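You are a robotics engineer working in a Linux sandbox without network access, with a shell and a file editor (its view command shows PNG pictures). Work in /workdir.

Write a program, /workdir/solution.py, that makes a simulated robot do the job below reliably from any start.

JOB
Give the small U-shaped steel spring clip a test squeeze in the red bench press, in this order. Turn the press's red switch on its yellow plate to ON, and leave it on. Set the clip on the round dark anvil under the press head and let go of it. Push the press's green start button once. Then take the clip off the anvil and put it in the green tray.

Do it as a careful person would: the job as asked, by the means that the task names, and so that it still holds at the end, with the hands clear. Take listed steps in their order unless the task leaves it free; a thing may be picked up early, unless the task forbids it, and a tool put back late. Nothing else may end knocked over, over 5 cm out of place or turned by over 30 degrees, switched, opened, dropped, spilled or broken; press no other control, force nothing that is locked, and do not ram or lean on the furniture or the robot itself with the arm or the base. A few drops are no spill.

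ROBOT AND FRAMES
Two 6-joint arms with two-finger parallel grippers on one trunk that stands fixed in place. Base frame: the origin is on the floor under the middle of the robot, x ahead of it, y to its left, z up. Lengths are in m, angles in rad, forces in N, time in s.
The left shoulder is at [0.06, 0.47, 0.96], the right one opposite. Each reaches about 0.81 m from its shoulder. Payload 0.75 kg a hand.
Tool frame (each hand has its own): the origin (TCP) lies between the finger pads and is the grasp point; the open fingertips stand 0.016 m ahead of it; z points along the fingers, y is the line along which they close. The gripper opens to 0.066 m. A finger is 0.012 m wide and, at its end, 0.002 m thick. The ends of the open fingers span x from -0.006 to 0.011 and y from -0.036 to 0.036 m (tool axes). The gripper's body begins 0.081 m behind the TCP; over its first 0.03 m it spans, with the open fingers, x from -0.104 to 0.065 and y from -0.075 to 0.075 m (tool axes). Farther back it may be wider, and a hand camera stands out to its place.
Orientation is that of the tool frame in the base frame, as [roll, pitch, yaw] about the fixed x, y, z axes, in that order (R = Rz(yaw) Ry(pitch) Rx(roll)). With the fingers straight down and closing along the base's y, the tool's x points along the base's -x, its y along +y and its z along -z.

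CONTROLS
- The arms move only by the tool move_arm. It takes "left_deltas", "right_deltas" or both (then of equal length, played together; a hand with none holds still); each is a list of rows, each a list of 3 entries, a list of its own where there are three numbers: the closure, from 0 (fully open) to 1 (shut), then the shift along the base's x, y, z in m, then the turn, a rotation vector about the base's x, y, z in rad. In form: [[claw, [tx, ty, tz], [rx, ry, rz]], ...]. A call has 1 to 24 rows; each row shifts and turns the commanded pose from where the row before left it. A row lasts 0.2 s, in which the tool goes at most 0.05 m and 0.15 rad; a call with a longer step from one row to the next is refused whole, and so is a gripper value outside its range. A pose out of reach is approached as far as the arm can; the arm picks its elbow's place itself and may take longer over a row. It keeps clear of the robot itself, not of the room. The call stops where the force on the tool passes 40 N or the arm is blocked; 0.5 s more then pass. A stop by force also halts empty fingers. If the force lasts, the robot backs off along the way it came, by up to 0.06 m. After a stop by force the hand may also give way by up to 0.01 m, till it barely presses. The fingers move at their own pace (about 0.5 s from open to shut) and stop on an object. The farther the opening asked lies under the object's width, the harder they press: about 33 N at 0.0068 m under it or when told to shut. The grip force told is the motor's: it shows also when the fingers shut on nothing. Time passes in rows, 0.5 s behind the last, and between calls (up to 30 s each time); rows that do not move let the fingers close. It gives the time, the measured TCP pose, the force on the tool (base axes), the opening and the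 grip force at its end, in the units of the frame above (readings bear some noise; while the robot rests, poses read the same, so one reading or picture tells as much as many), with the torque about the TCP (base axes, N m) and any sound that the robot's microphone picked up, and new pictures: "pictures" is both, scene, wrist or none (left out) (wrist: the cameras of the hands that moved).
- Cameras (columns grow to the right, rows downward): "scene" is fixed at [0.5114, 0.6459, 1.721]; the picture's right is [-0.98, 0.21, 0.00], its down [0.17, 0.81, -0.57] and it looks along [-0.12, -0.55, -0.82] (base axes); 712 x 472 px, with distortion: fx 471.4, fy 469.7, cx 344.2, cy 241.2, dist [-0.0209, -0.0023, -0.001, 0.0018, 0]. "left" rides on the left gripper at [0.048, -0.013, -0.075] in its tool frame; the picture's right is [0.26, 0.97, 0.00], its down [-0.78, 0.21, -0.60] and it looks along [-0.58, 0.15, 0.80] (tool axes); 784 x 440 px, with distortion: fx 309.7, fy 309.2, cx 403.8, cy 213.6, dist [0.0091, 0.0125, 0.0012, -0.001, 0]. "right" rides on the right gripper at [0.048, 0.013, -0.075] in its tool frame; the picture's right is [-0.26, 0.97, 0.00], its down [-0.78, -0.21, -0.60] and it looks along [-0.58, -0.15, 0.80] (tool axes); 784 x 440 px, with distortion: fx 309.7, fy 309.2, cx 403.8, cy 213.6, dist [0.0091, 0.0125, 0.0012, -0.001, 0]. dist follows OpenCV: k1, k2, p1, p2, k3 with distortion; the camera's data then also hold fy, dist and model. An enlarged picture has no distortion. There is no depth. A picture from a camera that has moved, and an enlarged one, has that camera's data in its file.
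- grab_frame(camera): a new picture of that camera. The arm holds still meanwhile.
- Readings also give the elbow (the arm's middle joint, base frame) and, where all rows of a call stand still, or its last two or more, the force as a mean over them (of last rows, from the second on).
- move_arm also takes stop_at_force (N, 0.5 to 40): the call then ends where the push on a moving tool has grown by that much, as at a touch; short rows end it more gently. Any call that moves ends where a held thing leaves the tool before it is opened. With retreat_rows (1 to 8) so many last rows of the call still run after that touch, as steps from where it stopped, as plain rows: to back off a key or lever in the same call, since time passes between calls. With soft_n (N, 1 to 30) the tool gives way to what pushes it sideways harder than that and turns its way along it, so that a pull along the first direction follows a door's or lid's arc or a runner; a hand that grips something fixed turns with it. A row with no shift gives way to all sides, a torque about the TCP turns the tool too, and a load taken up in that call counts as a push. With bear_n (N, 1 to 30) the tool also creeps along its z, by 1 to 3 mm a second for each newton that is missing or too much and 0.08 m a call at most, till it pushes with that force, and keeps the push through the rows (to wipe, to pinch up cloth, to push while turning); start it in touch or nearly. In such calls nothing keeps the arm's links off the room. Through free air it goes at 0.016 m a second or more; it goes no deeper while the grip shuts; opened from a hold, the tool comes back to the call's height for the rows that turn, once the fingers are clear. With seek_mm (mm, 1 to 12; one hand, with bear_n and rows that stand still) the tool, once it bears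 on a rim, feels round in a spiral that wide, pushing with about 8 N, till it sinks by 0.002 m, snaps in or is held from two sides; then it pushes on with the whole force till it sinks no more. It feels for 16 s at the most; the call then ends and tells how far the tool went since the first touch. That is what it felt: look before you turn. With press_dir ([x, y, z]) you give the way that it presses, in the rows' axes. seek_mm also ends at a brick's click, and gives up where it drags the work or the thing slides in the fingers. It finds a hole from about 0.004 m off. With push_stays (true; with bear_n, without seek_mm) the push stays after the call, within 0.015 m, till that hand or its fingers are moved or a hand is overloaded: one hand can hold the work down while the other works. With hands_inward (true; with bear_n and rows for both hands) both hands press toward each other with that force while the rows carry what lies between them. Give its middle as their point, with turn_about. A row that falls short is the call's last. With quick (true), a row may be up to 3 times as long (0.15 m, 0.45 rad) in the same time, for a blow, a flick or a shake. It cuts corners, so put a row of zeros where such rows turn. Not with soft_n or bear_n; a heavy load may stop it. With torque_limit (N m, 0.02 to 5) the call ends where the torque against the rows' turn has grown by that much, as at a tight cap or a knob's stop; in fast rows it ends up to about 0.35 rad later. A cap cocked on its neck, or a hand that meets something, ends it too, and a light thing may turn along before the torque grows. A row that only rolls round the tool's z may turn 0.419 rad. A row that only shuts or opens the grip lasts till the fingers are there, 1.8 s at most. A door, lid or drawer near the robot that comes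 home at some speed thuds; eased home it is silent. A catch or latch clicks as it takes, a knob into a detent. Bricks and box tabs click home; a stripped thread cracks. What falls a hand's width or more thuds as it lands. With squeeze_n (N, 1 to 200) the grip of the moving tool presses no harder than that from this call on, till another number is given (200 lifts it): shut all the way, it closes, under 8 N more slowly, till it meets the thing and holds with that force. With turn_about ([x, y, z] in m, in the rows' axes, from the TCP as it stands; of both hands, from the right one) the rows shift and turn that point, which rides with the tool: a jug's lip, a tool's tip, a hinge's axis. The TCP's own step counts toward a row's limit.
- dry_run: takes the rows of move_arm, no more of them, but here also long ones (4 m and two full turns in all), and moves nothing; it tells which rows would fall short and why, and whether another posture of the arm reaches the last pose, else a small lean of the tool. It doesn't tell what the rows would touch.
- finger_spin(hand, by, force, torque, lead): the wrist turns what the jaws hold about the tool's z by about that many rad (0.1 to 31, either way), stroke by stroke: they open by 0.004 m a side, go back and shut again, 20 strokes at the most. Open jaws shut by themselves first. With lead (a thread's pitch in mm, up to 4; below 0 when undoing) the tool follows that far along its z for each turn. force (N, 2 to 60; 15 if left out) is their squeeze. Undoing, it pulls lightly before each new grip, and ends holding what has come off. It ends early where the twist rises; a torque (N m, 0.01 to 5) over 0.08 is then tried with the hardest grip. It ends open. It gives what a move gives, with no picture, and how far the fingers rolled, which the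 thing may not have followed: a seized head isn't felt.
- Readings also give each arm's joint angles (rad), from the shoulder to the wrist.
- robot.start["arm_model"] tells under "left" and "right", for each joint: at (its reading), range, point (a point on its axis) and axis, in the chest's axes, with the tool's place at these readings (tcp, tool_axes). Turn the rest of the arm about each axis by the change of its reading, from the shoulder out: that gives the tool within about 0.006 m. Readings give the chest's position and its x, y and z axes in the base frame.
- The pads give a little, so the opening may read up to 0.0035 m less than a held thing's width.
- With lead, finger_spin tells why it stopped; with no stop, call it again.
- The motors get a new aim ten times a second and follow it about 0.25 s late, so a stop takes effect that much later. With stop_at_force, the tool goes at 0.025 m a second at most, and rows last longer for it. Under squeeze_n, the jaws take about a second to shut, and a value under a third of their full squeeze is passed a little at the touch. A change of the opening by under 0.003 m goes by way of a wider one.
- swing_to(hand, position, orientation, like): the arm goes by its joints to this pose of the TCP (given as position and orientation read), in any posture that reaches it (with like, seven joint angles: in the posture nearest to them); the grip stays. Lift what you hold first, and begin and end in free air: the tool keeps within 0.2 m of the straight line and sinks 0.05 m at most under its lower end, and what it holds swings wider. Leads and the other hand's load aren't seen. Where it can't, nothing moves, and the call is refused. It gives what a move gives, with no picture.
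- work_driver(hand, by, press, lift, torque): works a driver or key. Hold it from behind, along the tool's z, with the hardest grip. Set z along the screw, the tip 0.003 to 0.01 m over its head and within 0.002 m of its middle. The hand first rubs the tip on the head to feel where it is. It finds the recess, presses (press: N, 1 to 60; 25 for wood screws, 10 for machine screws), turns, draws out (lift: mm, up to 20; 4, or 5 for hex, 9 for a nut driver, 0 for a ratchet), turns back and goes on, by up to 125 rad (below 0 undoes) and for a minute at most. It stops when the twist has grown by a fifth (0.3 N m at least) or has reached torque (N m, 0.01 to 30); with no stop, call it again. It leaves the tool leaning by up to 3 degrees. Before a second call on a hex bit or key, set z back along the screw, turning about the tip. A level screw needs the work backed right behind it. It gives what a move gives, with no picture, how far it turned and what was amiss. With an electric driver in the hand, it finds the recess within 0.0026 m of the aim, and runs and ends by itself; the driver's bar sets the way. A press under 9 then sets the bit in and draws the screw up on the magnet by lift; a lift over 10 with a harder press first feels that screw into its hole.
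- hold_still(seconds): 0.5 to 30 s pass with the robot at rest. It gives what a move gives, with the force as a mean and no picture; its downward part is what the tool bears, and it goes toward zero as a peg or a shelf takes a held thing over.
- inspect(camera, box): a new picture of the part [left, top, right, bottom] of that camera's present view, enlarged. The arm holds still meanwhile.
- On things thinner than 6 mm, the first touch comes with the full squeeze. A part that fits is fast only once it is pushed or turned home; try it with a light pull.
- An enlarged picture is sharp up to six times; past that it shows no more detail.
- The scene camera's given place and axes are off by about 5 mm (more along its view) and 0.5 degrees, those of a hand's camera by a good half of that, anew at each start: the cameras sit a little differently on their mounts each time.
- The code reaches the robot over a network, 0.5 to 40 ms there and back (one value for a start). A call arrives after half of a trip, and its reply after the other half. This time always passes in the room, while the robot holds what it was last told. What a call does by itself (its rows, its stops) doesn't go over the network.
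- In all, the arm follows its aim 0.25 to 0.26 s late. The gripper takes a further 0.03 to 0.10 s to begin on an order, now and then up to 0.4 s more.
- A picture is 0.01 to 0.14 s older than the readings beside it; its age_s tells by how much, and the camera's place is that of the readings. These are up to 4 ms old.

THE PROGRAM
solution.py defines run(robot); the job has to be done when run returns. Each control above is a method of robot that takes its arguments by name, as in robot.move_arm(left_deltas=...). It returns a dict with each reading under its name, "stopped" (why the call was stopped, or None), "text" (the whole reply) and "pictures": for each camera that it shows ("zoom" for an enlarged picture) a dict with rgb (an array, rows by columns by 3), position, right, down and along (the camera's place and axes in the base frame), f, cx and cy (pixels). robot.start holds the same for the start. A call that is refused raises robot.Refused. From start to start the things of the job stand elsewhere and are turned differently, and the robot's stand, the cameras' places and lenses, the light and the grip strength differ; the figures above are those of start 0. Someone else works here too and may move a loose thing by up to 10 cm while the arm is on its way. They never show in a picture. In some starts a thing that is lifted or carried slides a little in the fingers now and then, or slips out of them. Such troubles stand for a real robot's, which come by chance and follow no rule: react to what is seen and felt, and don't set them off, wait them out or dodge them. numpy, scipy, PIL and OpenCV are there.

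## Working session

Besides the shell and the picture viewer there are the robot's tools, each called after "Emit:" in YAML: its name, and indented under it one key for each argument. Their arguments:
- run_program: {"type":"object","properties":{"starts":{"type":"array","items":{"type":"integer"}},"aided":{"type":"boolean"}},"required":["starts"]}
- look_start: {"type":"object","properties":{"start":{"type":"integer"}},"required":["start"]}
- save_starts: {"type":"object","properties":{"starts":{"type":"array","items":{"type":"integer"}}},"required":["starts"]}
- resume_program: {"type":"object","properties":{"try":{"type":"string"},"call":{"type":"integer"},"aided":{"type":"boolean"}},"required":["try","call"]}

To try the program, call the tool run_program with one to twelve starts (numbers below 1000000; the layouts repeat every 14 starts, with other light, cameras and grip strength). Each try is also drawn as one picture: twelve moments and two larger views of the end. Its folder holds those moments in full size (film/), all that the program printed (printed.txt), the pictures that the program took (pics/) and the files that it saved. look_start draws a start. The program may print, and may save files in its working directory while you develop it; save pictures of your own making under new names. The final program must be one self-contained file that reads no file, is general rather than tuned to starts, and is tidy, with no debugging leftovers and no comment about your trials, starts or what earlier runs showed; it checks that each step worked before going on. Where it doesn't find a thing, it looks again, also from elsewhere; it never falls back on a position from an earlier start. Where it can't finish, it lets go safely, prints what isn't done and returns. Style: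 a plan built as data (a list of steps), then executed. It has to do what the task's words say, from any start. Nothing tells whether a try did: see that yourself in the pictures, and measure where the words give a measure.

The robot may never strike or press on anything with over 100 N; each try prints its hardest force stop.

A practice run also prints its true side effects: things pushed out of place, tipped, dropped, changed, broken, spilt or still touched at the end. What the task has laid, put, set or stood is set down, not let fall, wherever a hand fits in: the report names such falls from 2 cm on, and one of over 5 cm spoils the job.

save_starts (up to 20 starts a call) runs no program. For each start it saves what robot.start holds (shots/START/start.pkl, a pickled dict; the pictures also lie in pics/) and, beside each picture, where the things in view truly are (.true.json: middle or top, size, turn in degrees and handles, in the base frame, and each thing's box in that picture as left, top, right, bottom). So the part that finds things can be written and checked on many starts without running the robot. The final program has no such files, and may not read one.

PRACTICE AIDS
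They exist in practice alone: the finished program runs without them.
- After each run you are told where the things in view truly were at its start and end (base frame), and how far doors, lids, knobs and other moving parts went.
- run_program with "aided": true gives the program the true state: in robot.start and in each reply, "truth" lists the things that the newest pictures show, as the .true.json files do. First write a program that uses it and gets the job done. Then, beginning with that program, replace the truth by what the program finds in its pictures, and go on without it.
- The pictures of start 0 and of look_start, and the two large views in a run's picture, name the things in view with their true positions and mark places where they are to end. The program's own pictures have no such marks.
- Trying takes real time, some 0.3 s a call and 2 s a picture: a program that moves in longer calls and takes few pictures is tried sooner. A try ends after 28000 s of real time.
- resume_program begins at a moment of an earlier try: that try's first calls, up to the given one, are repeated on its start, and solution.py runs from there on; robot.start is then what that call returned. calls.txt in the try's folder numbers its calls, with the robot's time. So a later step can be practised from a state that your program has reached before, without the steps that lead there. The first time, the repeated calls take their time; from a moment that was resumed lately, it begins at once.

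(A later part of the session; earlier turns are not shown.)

```bash
cd /workdir; python3 -c "
from PIL import Image
M=Image.new('RGB',(1424,950))
for i,n in enumerate(['003_start8/pics/001','003_start16/pics/001','003_start18/pics/001','003_start18/pics/002']): M.paste(Image.open('runs/'+n+'_zoom.png'),((i%2)*712,(i//2)*475))
M.save('/tmp/v.png')"
```

```text
(no output)
```

View /tmp/v.png

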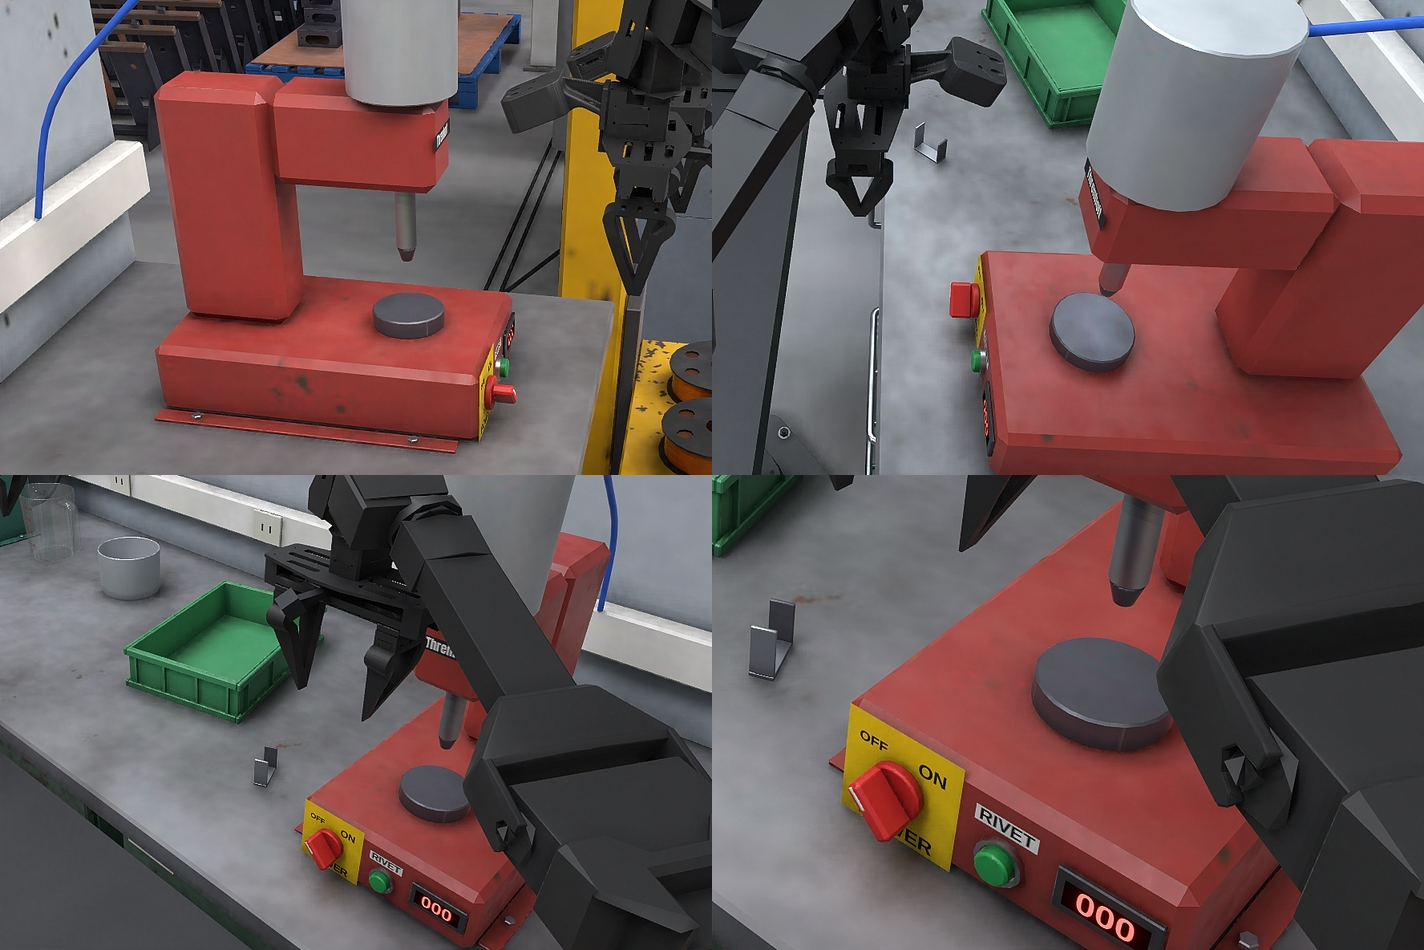

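```bash
cd /workdir; mkdir -p dev; cat > dev/ba.py <<'E'
import numpy as np, pickle, json
from scipy.optimize import least_squares
from scipy.spatial.transform import Rotation as Rot
def cam(run,i): return pickle.load(open(f'runs/{run}/out.pkl','rb'))[i]['pictures']['zoom']
A={'002_start15':(0.41,-0.02),'003_start8':(0.56,-0.07),'003_start16':(0.51,-0.12),'003_start18':(0.41,-0.22)}
P0=dict(pw=0.035,pt=-0.022,pb=-0.098,xf=-0.1,xb=0.2,hw=0.1,zt=-0.015,ch=0.008,tip=0.06,hx=-0.035,hh=0.035,hz=0.13,hzt=0.22,cx0=0.12,cx1=0.2,cw=0.04,czt=0.22,fx0=-0.085,fx1=0.185,fw=0.12,ex=-0.2,ey=-0.2,bar=-0.128)
obs=[ # run, pic, pixel, expr
('002_start15',0,(368.5,312),'0,0,0'),('002_start15',0,(325,403),'xf,.065+pw,pt'),('002_start15',0,(395,383),'xf,.065-pw,pt'),('002_start15',0,(391,442),'xf,.065-pw,pb'),('002_start15',0,(323,461),'xf,.065+pw,pb'),('002_start15',0,(373,269),'0,0,tip'),
('002_start15',0,(677,425),'ex,ey,-0.1'),
('002_start15',1,(299,188),'0,0,0'),('002_start15',1,(218,364),'xf,.065+pw,pt'),('002_start15',1,(350,326),'xf,.065-pw,pt'),('002_start15',1,(343,437),'xf,.065-pw,pb'),('002_start15',1,(305,105),'0,0,tip'),('002_start15',1,(399,387),'-.112,-.005,-.067'),
('002_start15',1,(214,354),'xf+ch,hw-ch,zt'),('002_start15',1,(534,261),'xf+ch,-hw+ch,zt'),('002_start15',1,(147,468),'fx0,fw,-0.097'),
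('003_start8',0,(409,307),'0,0,0'),('003_start8',0,(407,260),'0,0,tip'),('003_start8',0,(479,442),'xf,.065+pw,pb'),('003_start8',0,(456,451),'fx0,fw,-0.097'),('003_start8',0,(154,420),'fx1,fw,-0.097'),
('003_start8',0,(475,372),'xf+ch,hw-ch,zt'),('003_start8',0,(163,343),'xb-ch,hw-ch,zt'),('003_start8',0,(506,292),'xf+ch,-hw+ch,zt'),('003_start8',0,(613,301),'ex,ey,-0.1'),
('003_start8',0,(428,191),'hx+ch,hh,hz+ch'),('003_start8',0,(422,115),'hx+ch,hh,hzt-ch'),('003_start8',0,(159,100),'cx1-ch,cw,czt-ch'),('003_start8',0,(256,106),'cx0+ch,cw,czt-ch'),('003_start8',0,(281,320),'cx0+ch,cw,zt+ch'),('003_start8',0,(192,313),'cx1-ch,cw,zt+ch'),
('003_start16',0,(380,326),'0,0,0'),('003_start16',0,(284,433),'xf+ch,-hw+ch,zt'),('003_start16',0,(276,252),'xf+ch,hw-ch,zt'),('003_start16',0,(685,449),'xb-ch,-hw+ch,zt'),('003_start16',0,(539,374),'cx0+ch,-cw,zt+ch'),('003_start16',0,(649,377),'cx1-ch,-cw,zt+ch'),('003_start16',0,(396,294),'0,0,tip'),('003_start16',0,(646,214),'cx0+ch,-cw,czt-ch'),('003_start16',0,(409,211),'hx+ch,-hh,hzt-ch'),('003_start16',0,(402,264),'hx+ch,-hh,hz+ch'),
('003_start18',1,(391,205),'0,0,0'),('003_start18',1,(138,226),'xf,.065+pw,pt'),('003_start18',1,(254,294),'xf,.065-pw,pt'),('003_start18',1,(238,396),'xf,.065-pw,pb'),('003_start18',1,(130,326),'xf,.065+pw,pb'),('003_start18',1,(413,127),'0,0,tip'),('003_start18',1,(280,392),'-.112,-.005,-.067'),('003_start18',1,(486,412),'xf+ch,-hw+ch,zt'),
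]
C={(r,i):cam(r,i) for r,i,_,_ in obs}
names=list(P0); runs=list(A)
def res(x):
    p=dict(zip(names,x)); out=[]
    for r,i,uv,e in obs:
        c=C[r,i]; k=len(names)+6*runs.index(r); d=x[k:k+6]
        P=np.array(eval(e,{},p))+[*A[r],0.96]
        R=Rot.from_rotvec(d[3:]).as_matrix()@np.array([c['right'],c['down'],c['along']]).T
        q=R.T@(P-c['position']-d[:3]); out+=[c['cx']+c['f']*q[0]/q[2]-uv[0],c['cy']+c['f']*q[1]/q[2]-uv[1]]
    pr=x[len(names):].reshape(-1,6)/[.006,.006,.006,.01,.01,.01]
    return np.r_[out,pr.ravel(),(x[:len(names)]-list(P0.values()))/0.1]
s=least_squares(res,np.r_[list(P0.values()),np.zeros(24)],loss='soft_l1')
print({n:round(float(v),4) for n,v in zip(names,s.x)}); print(s.x[len(names):].reshape(-1,6).round(4)); print(res(s.x)[:2*len(obs)].round(0))
E
python3 dev/ba.py
```

```text
{'pw': 0.0403, 'pt': -0.0188, 'pb': -0.0983, 'xf': -0.1026, 'xb': 0.2588, 'hw': 0.1111, 'zt': -0.0197, 'ch': 0.0093, 'tip': 0.055, 'hx': -0.0404, 'hh': 0.0388, 'hz': 0.1388, 'hzt': 0.2266, 'cx0': 0.1294, 'cx1': 0.2509, 'cw': 0.0394, 'czt': 0.2294, 'fx0': -0.0815, 'fx1': 0.2602, 'fw': 0.1336, 'ex': -0.2092, 'ey': -0.2795, 'bar': -0.128}
[[-0.0054 -0.0008  0.0028 -0.0036  0.005  -0.0008]
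 [ 0.004   0.0036 -0.0012 -0.0075 -0.0071 -0.0032]
 [ 0.003  -0.002   0.0078 -0.0062  0.0095  0.0042]
 [-0.0026  0.0006  0.002  -0.0009 -0.0072 -0.002 ]]
[  0.  -1.   2.  -1.   0.  -1.  -1.  -2.   1.  -0.  -1.   0.  -0.  -0.
  -0.   0.  -1.   0.   0.  -0.  -4.   2.  -0.   1.   0.   4.   0.  -0.
   4.  -1.  -0.  -0.  -0.  -0.   0.  -0.   2.  -1.   0.   1.   0.  -1.
  -2.   1.   1.   1.   0.   0.   1.  -0.  -3.  -2.   2.   3.  -0.   0.
   0.  -0.  -2.  -0.  -0.  -1.   2.  -0.  11.   0.  -0.  -0.   1.   0.
  -2.  -0.  -0.   1.  -1.  -1.   0.  -0.   2.  -2. -11.   2.   5.  -2.
   1.   1.   0.   1.   0.   0.  -1.  -0.   0.  -0.  -0.   2. -10.  -1.]
```

```bash
cd /workdir; cat > dev/k.py <<'E'
import numpy as np, pickle
from scipy.spatial.transform import Rotation as Rot
def pose(R=None,p=(0,0,0)):
    T=np.eye(4); T[:3,3]=p
    if R is not None: T[:3,:3]=R
    return T
def rotv(v): return Rot.from_rotvec(v).as_matrix()
def logr(R): return Rot.from_matrix(R).as_rotvec()
inv=np.linalg.inv
def aim(az,tilt,flip=False):
    az,tilt=np.radians([az,tilt])
    z=np.array([np.cos(az)*np.cos(tilt),np.sin(az)*np.cos(tilt),-np.sin(tilt)])
    x=np.array([-np.cos(az)*np.sin(tilt),-np.sin(az)*np.sin(tilt),-np.cos(tilt)])*(-1 if flip else 1)
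    return np.array([x,np.cross(z,x),z]).T
def read(r,h): return pose(Rot.from_euler('xyz',r[h+'_orientation']).as_matrix(),r[h+'_position'])
J=[0,1,3,4,5,6]
class Kin:
    def __init__(s,start,h):
        m=start['arm_model'][h]; c=np.array(start['chest position'])
        s.at=np.array(m['at'])[J]; s.rng=np.array(m['range'])[J]; s.pt=np.array(m['point'])[J]+c
        s.ax=np.array(m['axis'])[J]; s.ax/=np.linalg.norm(s.ax,axis=1)[:,None]
        s.T0=pose(Rot.from_matrix(np.array(m['tool_axes']).T).as_matrix(),np.array(m['tcp'])+c)
    def fk(s,q,full=False):
        T=np.eye(4); P=[];A=[]
        for a,p,d in zip(s.ax,s.pt,q-s.at):
            P.append(T[:3,:3]@p+T[:3,3]); A.append(T[:3,:3]@a)
            R=rotv(a*d); T=T@pose(R,p-R@p)
        T=T@s.T0
        return (T,np.array(P),np.array(A)) if full else T
    def ik(s,G,q,n=60):
        q=np.array(q,float)
        for _ in range(n):
            T,P,A=s.fk(q,True)
            e=np.r_[G[:3,3]-T[:3,3],0.2*logr(G[:3,:3]@T[:3,:3].T)]
            if np.abs(e).max()<1e-5: return q
            Jm=np.r_[np.cross(A,T[:3,3]-P).T,0.2*A.T]
            d=Jm.T@np.linalg.solve(Jm@Jm.T+1e-5*np.eye(6),e); d*=min(1,0.3/np.abs(d).max())
            q=np.clip(q+d,s.rng[:,0],s.rng[:,1])
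    def all(s,G):
        out=[]
        for q4 in(-2,0,2):
          for q5 in(1,-1):
            for q6 in(-2,0,2):
                q=s.ik(G,[s.at[0],0.3,1.2,q4,q5,q6])
                if q is not None and not any(np.abs(q-o).max()<0.02 for o in out): out.append(q)
        return out
E
cat > /tmp/t.py <<'E'
import sys; sys.path.insert(0,'dev')
from k import *
np.set_printoptions(precision=2,suppress=True)
s=pickle.load(open('shots/0/start.pkl','rb'))
for h in('right','left'):
    K=Kin(s,h)
    T,P,A=K.fk(np.zeros(6),True); print(h); print(P.round(4).tolist(),A.round(3).tolist(),T.round(4).tolist())
K=Kin(s,'right')
for a in((0.41,-0.02),(0.41,-0.22),(0.51,-0.12),(0.61,-0.22),(0.56,-0.07)):
    print('anvil',a,[K.all(pose(aim(az,38,True),[*a,0.99])) for az in (0,)])
    for roll in(-45,0,45):
      for fl in (0,1):
        print('  sw',roll,fl,K.all(pose(rotv([np.radians(roll),0,0])@aim(0,45,fl),[a[0]-0.122,a[1]+0.065,0.9])))
E
python3 /tmp/t.py | sed 's/array//g'
```

```text
right
[[0.0601, -0.47, 0.9119], [0.0601, -0.47, 0.9599], [0.1197, -0.47, 1.2599], [0.1197, -0.47, 1.4599], [0.1197, -0.47, 1.5599], [0.1197, -0.47, 1.6646]] [[0.0, 0.0, 1.0], [-0.0, 1.0, 0.0], [-0.0, 1.0, -0.0], [0.0, 0.0, 1.0], [-0.0, 1.0, -0.0], [0.0, 0.0, 1.0]] [[1.0, -0.0009, -0.0008, 0.1197], [0.0009, 1.0, 0.0001, -0.47], [0.0008, -0.0001, 1.0, 1.7596], [0.0, 0.0, 0.0, 1.0]]
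left
[[0.0601, 0.47, 0.9118], [0.0601, 0.47, 0.9599], [0.1197, 0.4699, 1.2599], [0.1197, 0.47, 1.4599], [0.1196, 0.47, 1.5599], [0.1196, 0.47, 1.6646]] [[0.0, 0.0, -1.0], [-0.0, 1.0, 0.0], [-0.0, 1.0, -0.0], [0.0, -0.0, -1.0], [-0.0, 1.0, 0.0], [0.0, 0.0, -1.0]] [[1.0, 0.0007, -0.0008, 0.1195], [-0.0007, 1.0, -0.0, 0.47], [0.0008, 0.0, 1.0, 1.7596], [0.0, 0.0, 0.0, 1.0]]
anvil (0.41, -0.02) [[([ 1.17,  0.52,  1.32, -0.96,  1.09, -1.6 ]), ([ 1.17,  0.52,  1.32,  2.19, -1.09,  1.54])]]
  sw -45 0 []
  sw -45 1 []
  sw 0 0 [([ 1.4 ,  0.71,  1.22, -0.84,  1.2 ,  1.72]), ([ 1.4 ,  0.71,  1.22,  2.3 , -1.2 , -1.42])]
  sw 0 1 [([ 1.4 ,  0.72,  1.22, -0.85,  1.2 , -1.42]), ([ 1.4 ,  0.72,  1.22,  2.3 , -1.2 ,  1.72])]
  sw 45 0 [([ 1.36,  0.5 ,  1.78, -1.62,  0.63,  3.03]), ([ 1.36,  0.5 ,  1.78,  1.52, -0.63, -0.11])]
  sw 45 1 [([ 1.37,  0.5 ,  1.78, -1.62,  0.63, -0.11]), ([ 1.37,  0.5 ,  1.78,  1.52, -0.63,  3.03])]
anvil (0.41, -0.22) [[([ 0.91, -0.02,  2.1 , -1.13,  0.76, -1.48]), ([ 0.91, -0.02,  2.1 ,  2.02, -0.76,  1.66])]]
  sw -45 0 [([ 1.36,  0.5 ,  1.78, -0.92,  1.51,  1.41]), ([ 1.36,  0.5 ,  1.78,  2.22, -1.51, -1.73])]
  sw -45 1 [([ 1.37,  0.5 ,  1.78, -0.92,  1.51, -1.73]), ([ 1.36,  0.5 ,  1.78,  2.22, -1.51,  1.41])]
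  sw 0 0 [([ 1.3 ,  0.16,  2.16, -1.05,  0.9 ,  2.03]), ([ 1.3 ,  0.16,  2.16,  2.09, -0.9 , -1.12])]
  sw 0 1 [([ 1.3 ,  0.16,  2.16, -1.05,  0.9 , -1.11]), ([ 1.3 ,  0.16,  2.16,  2.09, -0.9 ,  2.03])]
  sw 45 0 [([ 1.19,  0.05,  2.54, -2.23,  0.63, -2.68]), ([ 1.19,  0.05,  2.54,  0.91, -0.63,  0.46])]
  sw 45 1 [([ 1.19,  0.06,  2.54, -2.23,  0.64,  0.46]), ([ 1.19,  0.06,  2.54,  0.91, -0.64, -2.68])]
anvil (0.51, -0.12) [[([ 0.87,  0.41,  1.5 , -0.97,  0.82, -1.72]), ([ 0.87,  0.41,  1.5 ,  2.17, -0.82,  1.42])]]
  sw -45 0 [([ 1.22,  0.87,  1.07, -0.99,  1.61,  1.06]), ([ 1.22,  0.87,  1.07,  2.15, -1.61, -2.08])]
  sw -45 1 [([ 1.22,  0.87,  1.07, -0.99,  1.6 , -2.08]), ([ 1.22,  0.87,  1.07,  2.15, -1.6 ,  1.07])]
  sw 0 0 [([ 1.15,  0.5 ,  1.6 , -0.95,  0.92,  1.71]), ([ 1.15,  0.5 ,  1.6 ,  2.19, -0.91, -1.43])]
  sw 0 1 [([ 1.15,  0.5 ,  1.6 , -0.95,  0.92, -1.43]), ([ 1.15,  0.5 ,  1.6 ,  2.19, -0.92,  1.71])]
  sw 45 0 [([ 1.04,  0.36,  2.03, -2.16,  0.44, -2.9 ]), ([ 1.04,  0.36,  2.03,  0.98, -0.44,  0.24])]
  sw 45 1 [([ 1.04,  0.36,  2.03, -2.16,  0.44,  0.24]), ([ 1.04,  0.36,  2.03,  0.98, -0.44, -2.9 ])]
anvil (0.61, -0.22) [[([ 0.57,  0.44,  1.45, -0.85,  0.6 , -2.02]), ([ 0.57,  0.44,  1.45,  2.3 , -0.6 ,  1.12])]]
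  sw -45 0 [([ 0.97,  0.72,  1.36, -1.1 ,  1.33,  1.07]), ([ 0.97,  0.72,  1.36,  2.04, -1.33, -2.07])]
  sw -45 1 [([ 0.97,  0.72,  1.36, -1.1 ,  1.33, -2.07]), ([ 0.97,  0.72,  1.36,  2.04, -1.33,  1.07])]
  sw 0 0 [([ 0.83,  0.42,  1.74, -1.02,  0.66,  1.57]), ([ 0.83,  0.42,  1.74,  2.12, -0.66, -1.57])]
  sw 0 1 [([ 0.83,  0.42,  1.74, -1.02,  0.66, -1.57]), ([ 0.83,  0.42,  1.74,  2.12, -0.66,  1.57])]
  sw 45 0 [([ 0.64,  0.34,  2.06,  0.08, -0.31,  0.89])]
  sw 45 1 [([ 0.64,  0.34,  2.06,  0.08, -0.31, -2.25])]
anvil (0.56, -0.07) [[([ 0.86,  0.66,  1.07, -0.85,  0.92, -1.92]), ([ 0.86,  0.66,  1.07,  2.29, -0.92,  1.23])]]
  sw -45 0 []
  sw -45 1 []
  sw 0 0 [([ 1.1 ,  0.71,  1.22, -0.85,  0.99,  1.51]), ([ 1.1 ,  0.71,  1.22,  2.29, -0.99, -1.63])]
  sw 0 1 [([ 1.1 ,  0.71,  1.22, -0.86,  0.99, -1.63]), ([ 1.1 ,  0.71,  1.22,  2.28, -0.99,  1.51])]
  sw 45 0 [([ 1.  ,  0.53,  1.73,  1.21, -0.35, -0.04])]
  sw 45 1 [([ 1.  ,  0.53,  1.73, -1.93,  0.35, -0.04])]
```

```bash
cd /workdir; cat > dev/x.py <<'E'
from k import *
class X:
    def __init__(s,robot):
        s.r=robot; s.last=robot.start; s.K={h:Kin(robot.start,h) for h in('left','right')}
        s.cmd={h:read(robot.start,h) for h in s.K}; s.claw={h:0. for h in s.K}; s.log=[('start',None,None,robot.start)]
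    def q(s,h): return np.array(s.last[h+'_joint angles'])[J]
    def rows(s,h,Ts,claw=None,tag='',**kw):
        if claw is not None: s.claw[h]=claw
        rows=[]
        for T in Ts:
            C=s.cmd[h]; rows.append([s.claw[h],(T[:3,3]-C[:3,3]).tolist(),logr(T[:3,:3]@C[:3,:3].T).tolist()]); s.cmd[h]=T
        pic=kw.pop('pictures',None)
        for i in range(0,len(rows),24):
            k=dict(kw)
            if pic and i+24>=len(rows): k['pictures']=pic
            s.last=s.r.move_arm(**{h+'_deltas':rows[i:i+24]},**k)
            if s.last['stopped']: print('STOP',tag,s.last['stopped']); break
        s.log.append((tag,h,s.cmd[h].copy(),s.last)); return s.last
    def joint(s,h,G,seed=None,step=0.04,**kw):
        K=s.K[h]; q0=K.ik(s.cmd[h],s.q(h)); q1=K.ik(G,q0 if seed is None else seed)
        if q1 is None: print('noik',kw.get('tag')); return
        Ts=[K.fk(q0+(q1-q0)*t) for t in np.linspace(0,1,41)]
        m=max(max(np.linalg.norm(a[:3,3]-b[:3,3])/step,np.linalg.norm(logr(a[:3,:3]@b[:3,:3].T))/0.14) for a,b in zip(Ts,Ts[1:]))
        n=int(np.ceil(m*40*1.05))+1
        return s.rows(h,[K.fk(q0+(q1-q0)*t) for t in np.linspace(0,1,n+1)[1:]],**kw)
    def line(s,h,G,step=0.04,**kw):
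        C=s.cmd[h]; w=logr(G[:3,:3]@C[:3,:3].T); d=G[:3,3]-C[:3,3]
        n=max(1,int(np.ceil(max(np.linalg.norm(d)/step,np.linalg.norm(w)/0.14))))
        return s.rows(h,[pose(rotv(w*t)@C[:3,:3],C[:3,3]+d*t) for t in np.linspace(0,1,n+1)[1:]],**kw)
    def err(s,h):
        T=read(s.last,h); C=s.cmd[h]
        return ((T[:3,3]-C[:3,3])*1000).round(1).tolist(),np.degrees(logr(T[:3,:3]@C[:3,:3].T)).round(1).tolist(),s.last[h+'_ft_force']
    def zoom(s,cam,c,P,r,tag=''):
        d=np.array(P)-c['position']; z=d@c['along']; u=np.array([c['cx']+c['f']*(d@c['right'])/z, c['cy']+c['f']*(d@c['down'])/z]); h=r*c['f']/z
        H,W=c['rgb'].shape[:2]
        o=s.r.inspect(camera=cam,box=[int(max(0,u[0]-h)),int(max(0,u[1]-h)),int(min(W-1,u[0]+h)),int(min(H-1,u[1]+h))]); s.log.append((tag,cam,None,o)); return o
    def save(s): pickle.dump(s.log,open('log.pkl','wb'))
E
cat > solution.py <<'E'
import sys; sys.path.insert(0,'/workdir/dev')
from x import *
def run(robot):
    x=X(robot); c=robot.start['pictures']['scene']
    for i in range(3):
        x.rows('left',[x.cmd['left']],tag='zero'); print('zero',x.err('left'))
    print(x.last['text'])
    P=np.array([0.42,0.36,1.2]); v=c['position']-P; v/=np.linalg.norm(v)
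    z=np.array([1,0,-0.15]); z-=v*(z@v); z/=np.linalg.norm(z)
    x.joint('left',pose(aim(0,80),[0.33,0.3,1.15]))
    for name,xa in (('side',np.cross(v,z)),('top',-v),('side2',-np.cross(v,z))):
        G=pose(np.array([xa,np.cross(z,xa),z]).T,P+0.08*z)
        for claw in ((0,1) if name=='top' else (0,)):
            x.joint('left',G,claw=claw,tag=name); x.rows('left',[G]*4,tag=name,pictures='wrist'); print(name,x.err('left'),x.q('left'))
            x.zoom('scene',c,P-0.02*z,0.14,name)
    x.save()
E
```

```text
(no output)
```

Emit:
run_program:
  starts: [0]
  aided: true

```text
start 0: the program crashed; ended at 17 s after 14 calls; force stops 0; side effects: none; picture: runs/004_start0/film.png
truly, at the start (base frame, m): rivet press power switch middle [0.397, -0.105, 0.9], turned to 0.0 degrees (shut 0.0, open 90.0); u-shaped spacer middle [0.445, 0.052, 0.881], turned 97.0 degrees; rivet anvil top [0.51, -0.17, 0.96], turned -90.0 degrees; rivet press start button middle [0.403, -0.175, 0.893], slid to -0.0 (shut 0.0, open 0.004); kit tray top [0.636, 0.287, 0.864], turned 101.0 degrees; rivet snap middle [0.51, -0.17, 1.101], slid to 0.0 (shut 0.0, open 0.054)
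truly, at the end (base frame, m): rivet press power switch middle [0.397, -0.105, 0.9], turned to 0.0 degrees (shut 0.0, open 90.0); u-shaped spacer middle [0.445, 0.052, 0.881], turned 97.0 degrees; rivet anvil top [0.51, -0.17, 0.96], turned -90.0 degrees; rivet press start button middle [0.403, -0.175, 0.893], slid to -0.0 (shut 0.0, open 0.004); kit tray top [0.636, 0.287, 0.864], turned 101.0 degrees; rivet snap middle [0.51, -0.17, 1.101], slid to 0.0 (shut 0.0, open 0.054); kit tray middle [0.636, 0.287, 0.895], turned 101.0 degrees
truly, parts that move: rivet press power switch turns from 0 (shut) to 90 (open) degrees: 0 at the start, 0 to 0 on the way, 0 at the end; rivet press start button slides from 0 (shut) to 4 (open) mm: -0 at the start, -0 to -0 on the way, -0 at the end; rivet snap slides from 0 (shut) to 54 (open) mm: 0 at the start, 0 to 0 on the way, 0 at the end
zero ([0.0, 0.1, -0.1], [-0.0, -0.0, 0.1], [1.1, -3.9, 3.0])
zero ([0.0, 0.1, -0.1], [-0.0, -0.0, 0.1], [1.8, -3.7, 2.7])
zero ([0.0, 0.1, -0.1], [-0.0, -0.0, 0.1], [2.3, -2.1, 2.7])
clock: 2.3
left_position: [0.2819, 0.0718, 1.1147]
left_orientation: [3.129, -0.005, -3.142]
left_ft_force: [2.3, -2.1, 2.7]
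left_mean force: [1.9, -3.1, 3.27]
left_ft_torque: [0.19, 0.19, -0.03]
left_gripper_width: 0.0661
left_grasp_force: 0.0
left_joint angles: [1.063, 0.422, 0.0, 0.791, 0.0, 1.941, 1.061]
left_elbow: [0.1454, 0.3139, 1.209]
right_position: [0.2599, -0.1288, 1.1154]
right_orientation: [-3.133, -0.004, -3.14]
right_ft_force: [-0.6, -1.4, -0.2]
right_mean force: [-0.55, -1.38, -0.89]
right_ft_torque: [0.03, 0.1, 0.02]
right_gripper_width: 0.066
right_grasp_force: 0.0
right_joint angles: [1.04, 0.155, 0.0, 1.187, 0.0, 1.81, 1.038]
right_elbow: [0.1156, -0.3797, 1.2491]
left joints allow a turn about the tool's z of: [4.014, -1.92]
chest position: [0.0001, -0.0, 0.9599]
chest axes: [[1.0, 0.0, 0.0], [0.0, 1.0, 0.0], [0.0, 0.0, 1.0]]
side ([4.3, -0.2, -4.7], [0.6, 2.3, -0.9], [11.1, -7.6, 4.5]) [ 0.405 -0.286  1.995 -1.353  0.38   0.335]
top ([3.9, 0.2, -2.1], [0.2, 0.3, -0.6], [9.8, -3.9, 3.0]) [ 0.407 -0.29   2.014 -1.487  0.38   2.044]
top ([3.5, -0.1, -2.3], [0.3, 0.3, -0.6], [7.6, -2.9, 0.3]) [ 0.408 -0.29   2.014 -1.485  0.382  2.04 ]
noik side2
Traceback (most recent call last):
  File "solution.py", line 14, in run
    x.joint('left',G,claw=claw,tag=name); x.rows('left',[G]*4,tag=name,pictures='wrist'); print(name,x.err('left'),x.q('left'))
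                                          ~~~~~~^^^^^^^^^^^^^^^^^^^^^^^^^^^^^^^^^^^^^^^^
  File "/workdir/dev/x.py", line 16, in rows
    s.last=s.r.move_arm(**{h+'_deltas':rows[i:i+24]},**k)
           ~~~~~~~~~~~~^^^^^^^^^^^^^^^^^^^^^^^^^^^^^^^^^^
Refused: row 1 steps farther than a row can; nothing moved
```

```bash
cd /workdir; python3 -c "
from PIL import Image
import glob
f=sorted(glob.glob('runs/004_start0/pics/*zoom.png'));print(f)
M=Image.new('RGB',(1424,950))
for i,n in enumerate(f): M.paste(Image.open(n),((i%2)*712,(i//2)*475))
M.paste(Image.open(sorted(glob.glob('runs/004_start0/pics/*left.png'))[-1]).crop((50,0,762,440)),(712,475))
M.save('/tmp/v.png')"; cat runs/004_start0/pics/*zoom.json
```

```text
['runs/004_start0/pics/008_zoom.png', 'runs/004_start0/pics/012_zoom.png', 'runs/004_start0/pics/015_zoom.png']
{"position": [0.5114, 0.6459, 1.721], "right": [-0.9775, 0.211, 0.0], "down": [0.174, 0.8058, -0.5661], "along": [-0.1195, -0.5534, -0.8243], "f": 1010.4, "cx": 276.0, "cy": 163.9, "age_s": 0.024}{"position": [0.5114, 0.6459, 1.721], "right": [-0.9775, 0.211, 0.0], "down": [0.174, 0.8058, -0.5661], "along": [-0.1195, -0.5534, -0.8243], "f": 1010.4, "cx": 276.0, "cy": 163.9, "age_s": 0.039}{"position": [0.5114, 0.6459, 1.721], "right": [-0.9775, 0.211, 0.0], "down": [0.174, 0.8058, -0.5661], "along": [-0.1195, -0.5534, -0.8243], "f": 1010.4, "cx": 276.0, "cy": 163.9, "age_s": 0.037}
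```

View /tmp/v.png

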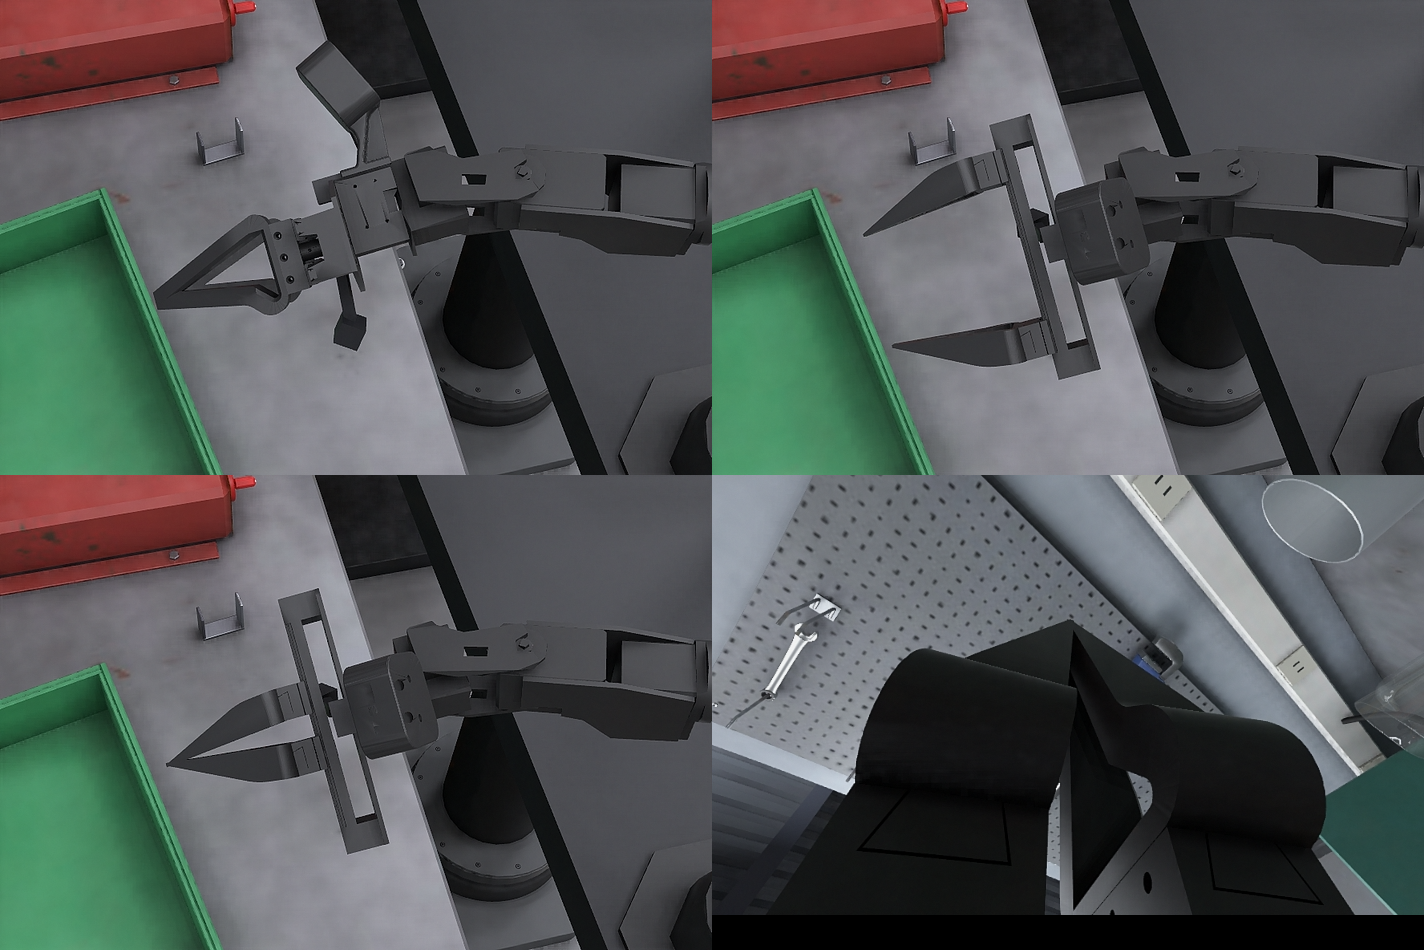

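```bash
cd /workdir; cat > dev/v.py <<'E'
import itertools, cv2, numpy as np
from scipy.spatial import ConvexHull
from k import pose, rotv, logr, inv, Rot
def apply(T,P): return np.asarray(P)@T[:3,:3].T+T[:3,3]
def twist(x): return pose(rotv(x[3:6]),x[:3])
def unit(v): return v/np.linalg.norm(v,axis=-1,keepdims=True)
GREY,RED,YELLOW,GREEN,HAND=range(5)
CHROMA=np.array([[0,0],[1,.05],[.3,1.2],[-.9,.6],[0,0]])
class Solid:
    def __init__(s,points,colour=GREY):
        s.points=np.asarray(points,float); s.colour=colour
        h=ConvexHull(s.points); eq=h.equations
        s.planes=eq[np.unique(eq.round(6)+0.0,axis=0,return_index=True)[1]]
        e=[(i,j,*(set(h.simplices[i])&set(h.simplices[j]))) for i,nb in enumerate(h.neighbors) for j in nb if i<j and eq[i,:3]@eq[j,:3]<0.9999]
        e=np.array(e); s.faces=eq[e[:,:2]]; s.edges=s.points[e[:,2:]]
def box(lo,hi,bevel=0):
    lo,hi=np.minimum(lo,hi),np.maximum(lo,hi); c=(lo+hi)/2; h=(hi-lo)/2
    S=np.array(list(itertools.product((-1,1),repeat=3)))
    if not bevel: return c+S*h
    return np.vstack([c+S*(h-bevel*(1-e)) for e in np.eye(3)])
def disc(centre,axis,*rings,n=24):
    a=np.arange(n)*2*np.pi/n
    return np.vstack([np.roll(np.c_[np.full(n,h),r*np.cos(a),r*np.sin(a)],axis,1) for h,r in rings])+centre
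def first_hit(solids,eye,dirs,best=None):
    t=np.full(len(dirs),np.inf); idx=np.full(len(dirs),-1)
    for i,s in enumerate(solids):
        den=dirs@s.planes[:,:3].T; num=-(s.planes[:,:3]@eye+s.planes[:,3])
        with np.errstate(divide='ignore',invalid='ignore'): r=num/den
        a=np.where(den<0,r,0).max(1); b=np.where(den>0,r,np.inf).min(1)
        m=(a<b)&(a<t); t[m]=a[m]; idx[m]=i
    return t,idx
class View:
    def __init__(s,p):
        s.K=np.array([[p['f'],0,p['cx']],[0,p.get('fy',p['f']),p['cy']],[0,0,1.]])
        rgb=np.ascontiguousarray(p['rgb']); s.h,s.w=rgb.shape[:2]
        if p.get('dist') is not None:
            rgb=cv2.remap(rgb,*cv2.initUndistortRectifyMap(s.K,np.asarray(p['dist'],float),None,s.K,(s.w,s.h),cv2.CV_32FC1),cv2.INTER_CUBIC,borderMode=cv2.BORDER_REPLICATE)
        s.rgb=rgb; s.f=p['f']
        s.pose=pose(Rot.from_matrix(np.array([p['right'],p['down'],p['along']]).T).as_matrix(),p['position'])
        g=cv2.GaussianBlur(rgb.astype(np.float32),(0,0),0.8)
        s.chroma=np.dstack([g[...,0]-g[...,1],g[...,1]-g[...,2]]); s.grey=g.mean(2)
        s.hidden=np.zeros((s.h,s.w),np.uint8)
    def pixels(s,Q): return Q[...,:2]/np.maximum(Q[...,2:],1e-3)*s.K[[0,1],[0,1]]+s.K[:2,2]
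    def sample(s,img,uv): 
        uv=uv.astype(np.float32); return cv2.remap(img,uv[...,0],uv[...,1],cv2.INTER_LINEAR,borderMode=cv2.BORDER_REPLICATE)
    def shows(s,uv,m=3):
        ok=(uv>=m).all(-1)&(uv<[s.w-1-m,s.h-1-m]).all(-1); i=np.where(ok[...,None],uv,0).round().astype(int)
        return ok&(s.hidden[i[...,1],i[...,0]]==0)
def outline(solids,T,view,gap=5):
    eye=inv(T)[:3,3]; P=[];D=[];own=[];O=[]
    for i,s in enumerate(solids):
        front=s.faces[...,:3]@eye+s.faces[...,3]>0
        for (a,b) in s.edges[front[:,0]!=front[:,1]]:
            n=int(np.clip(np.linalg.norm(b-a)*view.f/np.linalg.norm((a+b)/2-eye)/gap+0.7,0,60))
            m=unit(np.cross(b-a,a-eye)); m*=np.sign(m@(a-s.points.mean(0)))
            for t in (np.arange(n)+.5)/max(n,1): P.append(a+(b-a)*t); D.append(unit(b-a)); own.append(i); O.append(m)
    P,D,own,O=map(np.array,(P,D,own,O))
    Q=apply(T,P); ok=(Q[:,2]>0.02)&view.shows(view.pixels(Q)); P,D,own,O=P[ok],D[ok],own[ok],O[ok]
    px=np.linalg.norm(P-eye,axis=1,keepdims=True)/view.f
    col=np.array([s.colour for s in solids]+[GREY])
    i0=first_hit(solids,eye,P-0.2*px*O-eye)[1]
    ci=col[first_hit(solids,eye,P-2.5*px*O-eye)[1]]; co=col[first_hit(solids,eye,P+2.5*px*O-eye)[1]]; c1=col[first_hit(solids,eye,P+0.3*px*O-eye)[1]]
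    ok=(i0==own)&(ci==col[own])&(co!=ci)&(c1==co)
    uv=view.pixels(apply(T,P)); t=unit(view.pixels(apply(T,P+1e-4*D))-uv); n=t[:,::-1]*[1,-1]
    n*=np.sign(((view.pixels(apply(T,P+1e-4*O))-uv)*n).sum(1))[:,None]
    return P[ok],uv[ok],n[ok],unit(CHROMA[ci]-CHROMA[co]+1e-9)[ok],own[ok]
def find_edges(view,uv,n,w,reach):
    k=np.arange(-reach-1,reach+2); pts=uv[:,None]+k[:,None]*n[:,None]
    prof=(view.sample(view.chroma,pts)*w[:,None]).sum(2); g=(prof[:,:-2]-prof[:,2:])/2
    g=g*view.shows(pts[:,1:-1],1)
    j=(g*np.exp(-0.5*(k[1:-1]/reach)**2))[:,1:-1].argmax(1)+1; r=np.arange(len(j))
    a,b,c=g[r,j-1],g[r,j],g[r,j+1]; ok=(b>5)&(b>=a)&(b>=c)&(a!=0)&(c!=0)
    off=k[1:-1][j]+np.clip(0.5*(a-c)/np.minimum(a-2*b+c,-1e-6),-.5,.5)
    return off,ok
def refine(view,solids,place,x,sigma,reaches=(14,10,7,5,4,3,3)):
    x=np.array(x,float); sigma=np.array(sigma,float)
    for reach in reaches:
        P,uv,n,w,own=outline(solids,place(x),view)
        if len(P)<10: return x,0,0,None
        off,ok=find_edges(view,uv,n,w,reach); tgt=uv+off[:,None]*n
        f=lambda x:((view.pixels(apply(place(x),P))-tgt)*n).sum(1)
        for it in range(4):
            r=f(x); Jm=np.array([(f(x+1e-5*e)-r)/1e-5 for e in np.eye(len(x))]).T
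            W=ok/(1+(r/(reach/4 if it else reach/2))**2)**2*0.25
            H=Jm.T@(W[:,None]*Jm)+np.diag(sigma**-2); x=x-np.linalg.solve(H,Jm.T@(W*r)+x/sigma**2)
    r=f(x); good=ok&(np.abs(r)<1.2)
    return x,good.mean(),good.sum(),(P,n,tgt,ok,own,r,H)
DIM=dict(xf=-0.10,xb=0.26,hw=0.11,zt=-0.02,ch=0.009,ra=0.04,px=-0.1015,pw=0.04,pt=-0.02,pb=-0.1,tip=0.056,rs=0.011,hx=-0.04,hh=0.04,hz=0.14,hzt=0.23,cx0=0.13,cx1=0.25,cw=0.04,cch=0.01,fx0=-0.082,fx1=0.26,fw=0.134,fz=-0.097,rb=0.009,bx=-0.112,rk=0.018,kx=-0.108,dy=-0.068,dz=-0.062,dw=0.028,dh=0.015,dx=-0.104,rc=0.055,bt=0.005,bl=0.018,bar=-0.132)
def press(angle=-45,**kw):
    d=type('D',(),{**DIM,**kw})
    bar=apply(pose(rotv([np.radians(angle),0,0]),[0,0.065,-0.06]),box([d.bar,-d.bt,-d.bl],[d.kx,d.bt,d.bl],0.002))
    return [Solid(box([d.xf,-d.hw,-0.1],[d.xb,d.hw,d.zt],d.ch),RED),
      Solid(disc([0,0,0],2,(d.zt,d.ra),(-0.001,d.ra),(0,d.ra-0.001),n=40)),
      Solid(box([d.px,0.065-d.pw,d.pb],[d.xf+0.001,0.065+d.pw,d.pt]),YELLOW),
      Solid(box([d.hx,-d.hh,d.hz],[d.cx0+0.01,d.hh,d.hzt],d.cch),RED),
      Solid(box([d.cx0,-d.cw,d.zt],[d.cx1,d.cw,d.hzt],d.cch),RED),
      Solid(box([d.fx0,-d.fw,-0.1],[d.fx1,d.fw,d.fz]),RED),
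      Solid(disc([0,0,0],2,(d.tip,0.005),(d.tip+0.013,d.rs),(d.hz,d.rs),n=16)),
      Solid(disc([0,-0.005,-0.067],0,(d.bx,d.rb-0.001),(d.bx+0.001,d.rb),(-0.104,d.rb),n=16),GREEN),
      Solid(disc([0,-0.005,-0.067],0,(-0.104,0.0125),(d.xf,0.0125),n=16)),
      Solid(disc([0,0.065,-0.06],0,(d.kx,d.rk),(d.px,d.rk)),RED),
      Solid(bar,RED),
      Solid(box([d.dx,d.dy-d.dw,d.dz-d.dh],[d.xf,d.dy+d.dw,d.dz+d.dh])),
      Solid(disc([0,0,0],2,(d.hzt,d.rc),(0.37,d.rc)))]
def hide_fingers(view):
    dark=(cv2.GaussianBlur(view.rgb.max(2),(0,0),1)<52).astype(np.uint8)
    dark=cv2.morphologyEx(dark,cv2.MORPH_OPEN,np.ones((7,7)))
    n,lab,st,_=cv2.connectedComponentsWithStats(dark)
    keep=[i for i in range(1,n) if st[i,4]>8000]
    view.hidden=cv2.dilate(np.isin(lab,keep).astype(np.uint8),np.ones((9,9)))
def classes(view):
    c=view.chroma/(view.grey[...,None]+15); a,b=c[...,0],c[...,1]
    return np.select([b>0.6,a>0.35,a<-0.3],[np.where(a<-0.3,GREEN,YELLOW),RED,GREEN],GREY)
def draw(view,solids,T,info=None,scale=1):
    im=cv2.resize(view.rgb,None,fx=scale,fy=scale)
    P,uv,n,w,own=outline(solids,T,view,3)
    for u in uv: cv2.circle(im,tuple(((u+.5)*scale-.5).round().astype(int)),0 if scale==1 else 1,(0,255,255),-1)
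    return im
E
cat > solution.py <<'E'
import sys; sys.path.insert(0,'/workdir/dev')
from x import *
def run(robot):
    x=X(robot); T={t['name']:t for t in robot.start['truth']}; a=np.array(T['rivet anvil']['top'])
    rng=np.random.default_rng(1)
    def shot(h,G,tag,seed=None):
        r=x.joint(h,G,seed,tag='mv')
        if r is None: return
        x.rows(h,[x.cmd[h]]*2,tag=tag,pictures='wrist')
    x.joint('left',pose(aim(0,90),[0.28,0.36,1.15]))
    h='right'
    x.joint(h,pose(aim(0,80),a+[-0.27,0,0.14]))
    for p,az,t in [((-.24,0,.12),0,80),((-.2,0,.04),0,70),((-.2,.06,.04),-15,60),((-.2,-.08,.04),30,60),((-.18,0,.02),0,45),((-.18,0.06,-.01),0,45),((-.24,0,.12),0,80),((-.17,-.12,.06),60,70),((-.2,0,.04),0,70)]:
        shot(h,pose(aim(az,t),a+p),'u')
    x.joint(h,pose(aim(0,60),a+[-0.26,0,0.12]))
    x.joint(h,pose(rotv(aim(0,60)[:,2]*-1.57)@aim(0,60),a+[-0.26,0,0.12]))
    x.joint(h,pose(aim(0,45,1),a+[-0.26,0,0.12]))
    for p,az,t in [((-.16,0,.1),0,25),((-.13,0,.06),0,38),((-.08,0,.05),0,38),((-.05,0,.04),0,38),((-.13,0,.06),0,38),((-.15,0.06,.0),0,35),((-.16,0,-.01),0,40),((-.12,0.04,.08),-15,30),((-.12,-.03,.08),10,45),((-.08,0,.05),0,38),((-.16,0,.1),0,25)]:
        shot(h,pose(aim(az,t,1),a+p),'f')
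    x.joint(h,pose(aim(0,60,1),[0.3,-0.4,1.15]))
    h='left'
    for p,az,t in [((-.2,.24,.14),-40,80),((-.16,.2,.06),-50,70),((-.1,.22,.06),-70,70),((-.2,.14,.04),-20,60),((-.2,.12,.02),0,50),((-.17,.18,.04),-30,80),((-.05,.26,.06),-90,70),((-.16,.2,.06),-50,70),((-.2,.24,.14),-40,80)]:
        shot(h,pose(aim(az,t),a+p),'u')
    x.save()
E
```

```text
(no output)
```

Emit:
run_program:
  starts: [2,16,9]
  aided: true

```text
start 2: the program ran to its end; ended at 90 s after 64 calls; force stops 0; side effects: none; picture: runs/005_start2/film.png
truly, at the start (base frame, m): rivet press power switch middle [0.397, -0.055, 0.9], turned to 0.0 degrees (shut 0.0, open 90.0); u-shaped spacer middle [0.366, 0.217, 0.881], turned 48.0 degrees; rivet anvil top [0.51, -0.12, 0.96], turned -90.0 degrees; rivet press start button middle [0.403, -0.125, 0.893], slid to -0.0 (shut 0.0, open 0.004); kit tray top [0.608, 0.451, 0.864], turned 104.0 degrees; rivet snap middle [0.51, -0.12, 1.101], slid to 0.0 (shut 0.0, open 0.054)
truly, at the end (base frame, m): rivet press power switch middle [0.397, -0.055, 0.9], turned to 0.0 degrees (shut 0.0, open 90.0); u-shaped spacer middle [0.366, 0.217, 0.881], turned 48.0 degrees; rivet anvil top [0.51, -0.12, 0.96], turned -90.0 degrees; rivet press start button middle [0.403, -0.125, 0.893], slid to -0.0 (shut 0.0, open 0.004); kit tray top [0.608, 0.451, 0.864], turned 104.0 degrees; rivet snap middle [0.51, -0.12, 1.101], slid to 0.0 (shut 0.0, open 0.054)
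truly, parts that move: rivet press power switch turns from 0 (shut) to 90 (open) degrees: 0 at the start, 0 to 0 on the way, 0 at the end; rivet press start button slides from 0 (shut) to 4 (open) mm: -0 at the start, -0 to -0 on the way, -0 at the end; rivet snap slides from 0 (shut) to 54 (open) mm: 0 at the start, 0 to 0 on the way, 0 at the end; hinge leaves drawer slides from 0 (shut) to 368 (open) mm: 0 at the start, 0 to 0 on the way, 0 at the end; u bolts drawer slides from 0 (shut) to 368 (open) mm: 0 at the start, 0 to 0 on the way, 0 at the end

start 16: the program ran to its end; ended at 90 s after 64 calls; force stops 0; side effects: none; picture: runs/005_start16/film.png
truly, at the start (base frame, m): rivet press power switch middle [0.397, -0.055, 0.9], turned to 0.0 degrees (shut 0.0, open 90.0); u-shaped spacer middle [0.366, 0.217, 0.881], turned 48.0 degrees; rivet anvil top [0.51, -0.12, 0.96], turned -90.0 degrees; rivet press start button middle [0.403, -0.125, 0.893], slid to -0.0 (shut 0.0, open 0.004); kit tray top [0.608, 0.451, 0.864], turned 104.0 degrees; rivet snap middle [0.51, -0.12, 1.101], slid to 0.0 (shut 0.0, open 0.054)
truly, at the end (base frame, m): rivet press power switch middle [0.397, -0.055, 0.9], turned to 0.0 degrees (shut 0.0, open 90.0); u-shaped spacer middle [0.366, 0.217, 0.881], turned 48.0 degrees; rivet anvil top [0.51, -0.12, 0.96], turned -90.0 degrees; rivet press start button middle [0.403, -0.125, 0.893], slid to -0.0 (shut 0.0, open 0.004); kit tray top [0.608, 0.451, 0.864], turned 104.0 degrees; rivet snap middle [0.51, -0.12, 1.101], slid to 0.0 (shut 0.0, open 0.054)
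truly, parts that move: rivet press power switch turns from 0 (shut) to 90 (open) degrees: 0 at the start, 0 to 0 on the way, 0 at the end; rivet press start button slides from 0 (shut) to 4 (open) mm: -0 at the start, -0 to -0 on the way, -0 at the end; rivet snap slides from 0 (shut) to 54 (open) mm: 0 at the start, 0 to 0 on the way, 0 at the end; hinge leaves drawer slides from 0 (shut) to 368 (open) mm: 0 at the start, 0 to 0 on the way, 0 at the end; u bolts drawer slides from 0 (shut) to 368 (open) mm: 0 at the start, 0 to 0 on the way, 0 at the end

start 9: the program ran to its end; ended at 92 s after 64 calls; force stops 0; side effects: none; picture: runs/005_start9/film.png
truly, at the start (base frame, m): rivet press power switch middle [0.397, -0.055, 0.9], turned to 0.0 degrees (shut 0.0, open 90.0); u-shaped spacer middle [0.458, 0.084, 0.881], turned 132.0 degrees; rivet anvil top [0.51, -0.12, 0.96], turned -90.0 degrees; rivet press start button middle [0.403, -0.125, 0.893], slid to -0.0 (shut 0.0, open 0.004); kit tray top [0.737, 0.316, 0.864], turned 146.0 degrees; rivet snap middle [0.51, -0.12, 1.101], slid to 0.0 (shut 0.0, open 0.054)
truly, at the end (base frame, m): rivet press power switch middle [0.397, -0.055, 0.9], turned to 0.0 degrees (shut 0.0, open 90.0); u-shaped spacer middle [0.458, 0.084, 0.881], turned 132.0 degrees; rivet anvil top [0.51, -0.12, 0.96], turned -90.0 degrees; rivet press start button middle [0.403, -0.125, 0.893], slid to -0.0 (shut 0.0, open 0.004); kit tray top [0.737, 0.316, 0.864], turned 146.0 degrees; rivet snap middle [0.51, -0.12, 1.101], slid to 0.0 (shut 0.0, open 0.054)
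truly, parts that move: rivet press power switch turns from 0 (shut) to 90 (open) degrees: 0 at the start, 0 to 0 on the way, 0 at the end; rivet press start button slides from 0 (shut) to 4 (open) mm: -0 at the start, -0 to -0 on the way, -0 at the end; rivet snap slides from 0 (shut) to 54 (open) mm: 0 at the start, 0 to 0 on the way, 0 at the end; hinge leaves drawer slides from 0 (shut) to 368 (open) mm: 0 at the start, 0 to 0 on the way, 0 at the end; u bolts drawer slides from 0 (shut) to 368 (open) mm: 0 at the start, 0 to 0 on the way, 0 at the end
```

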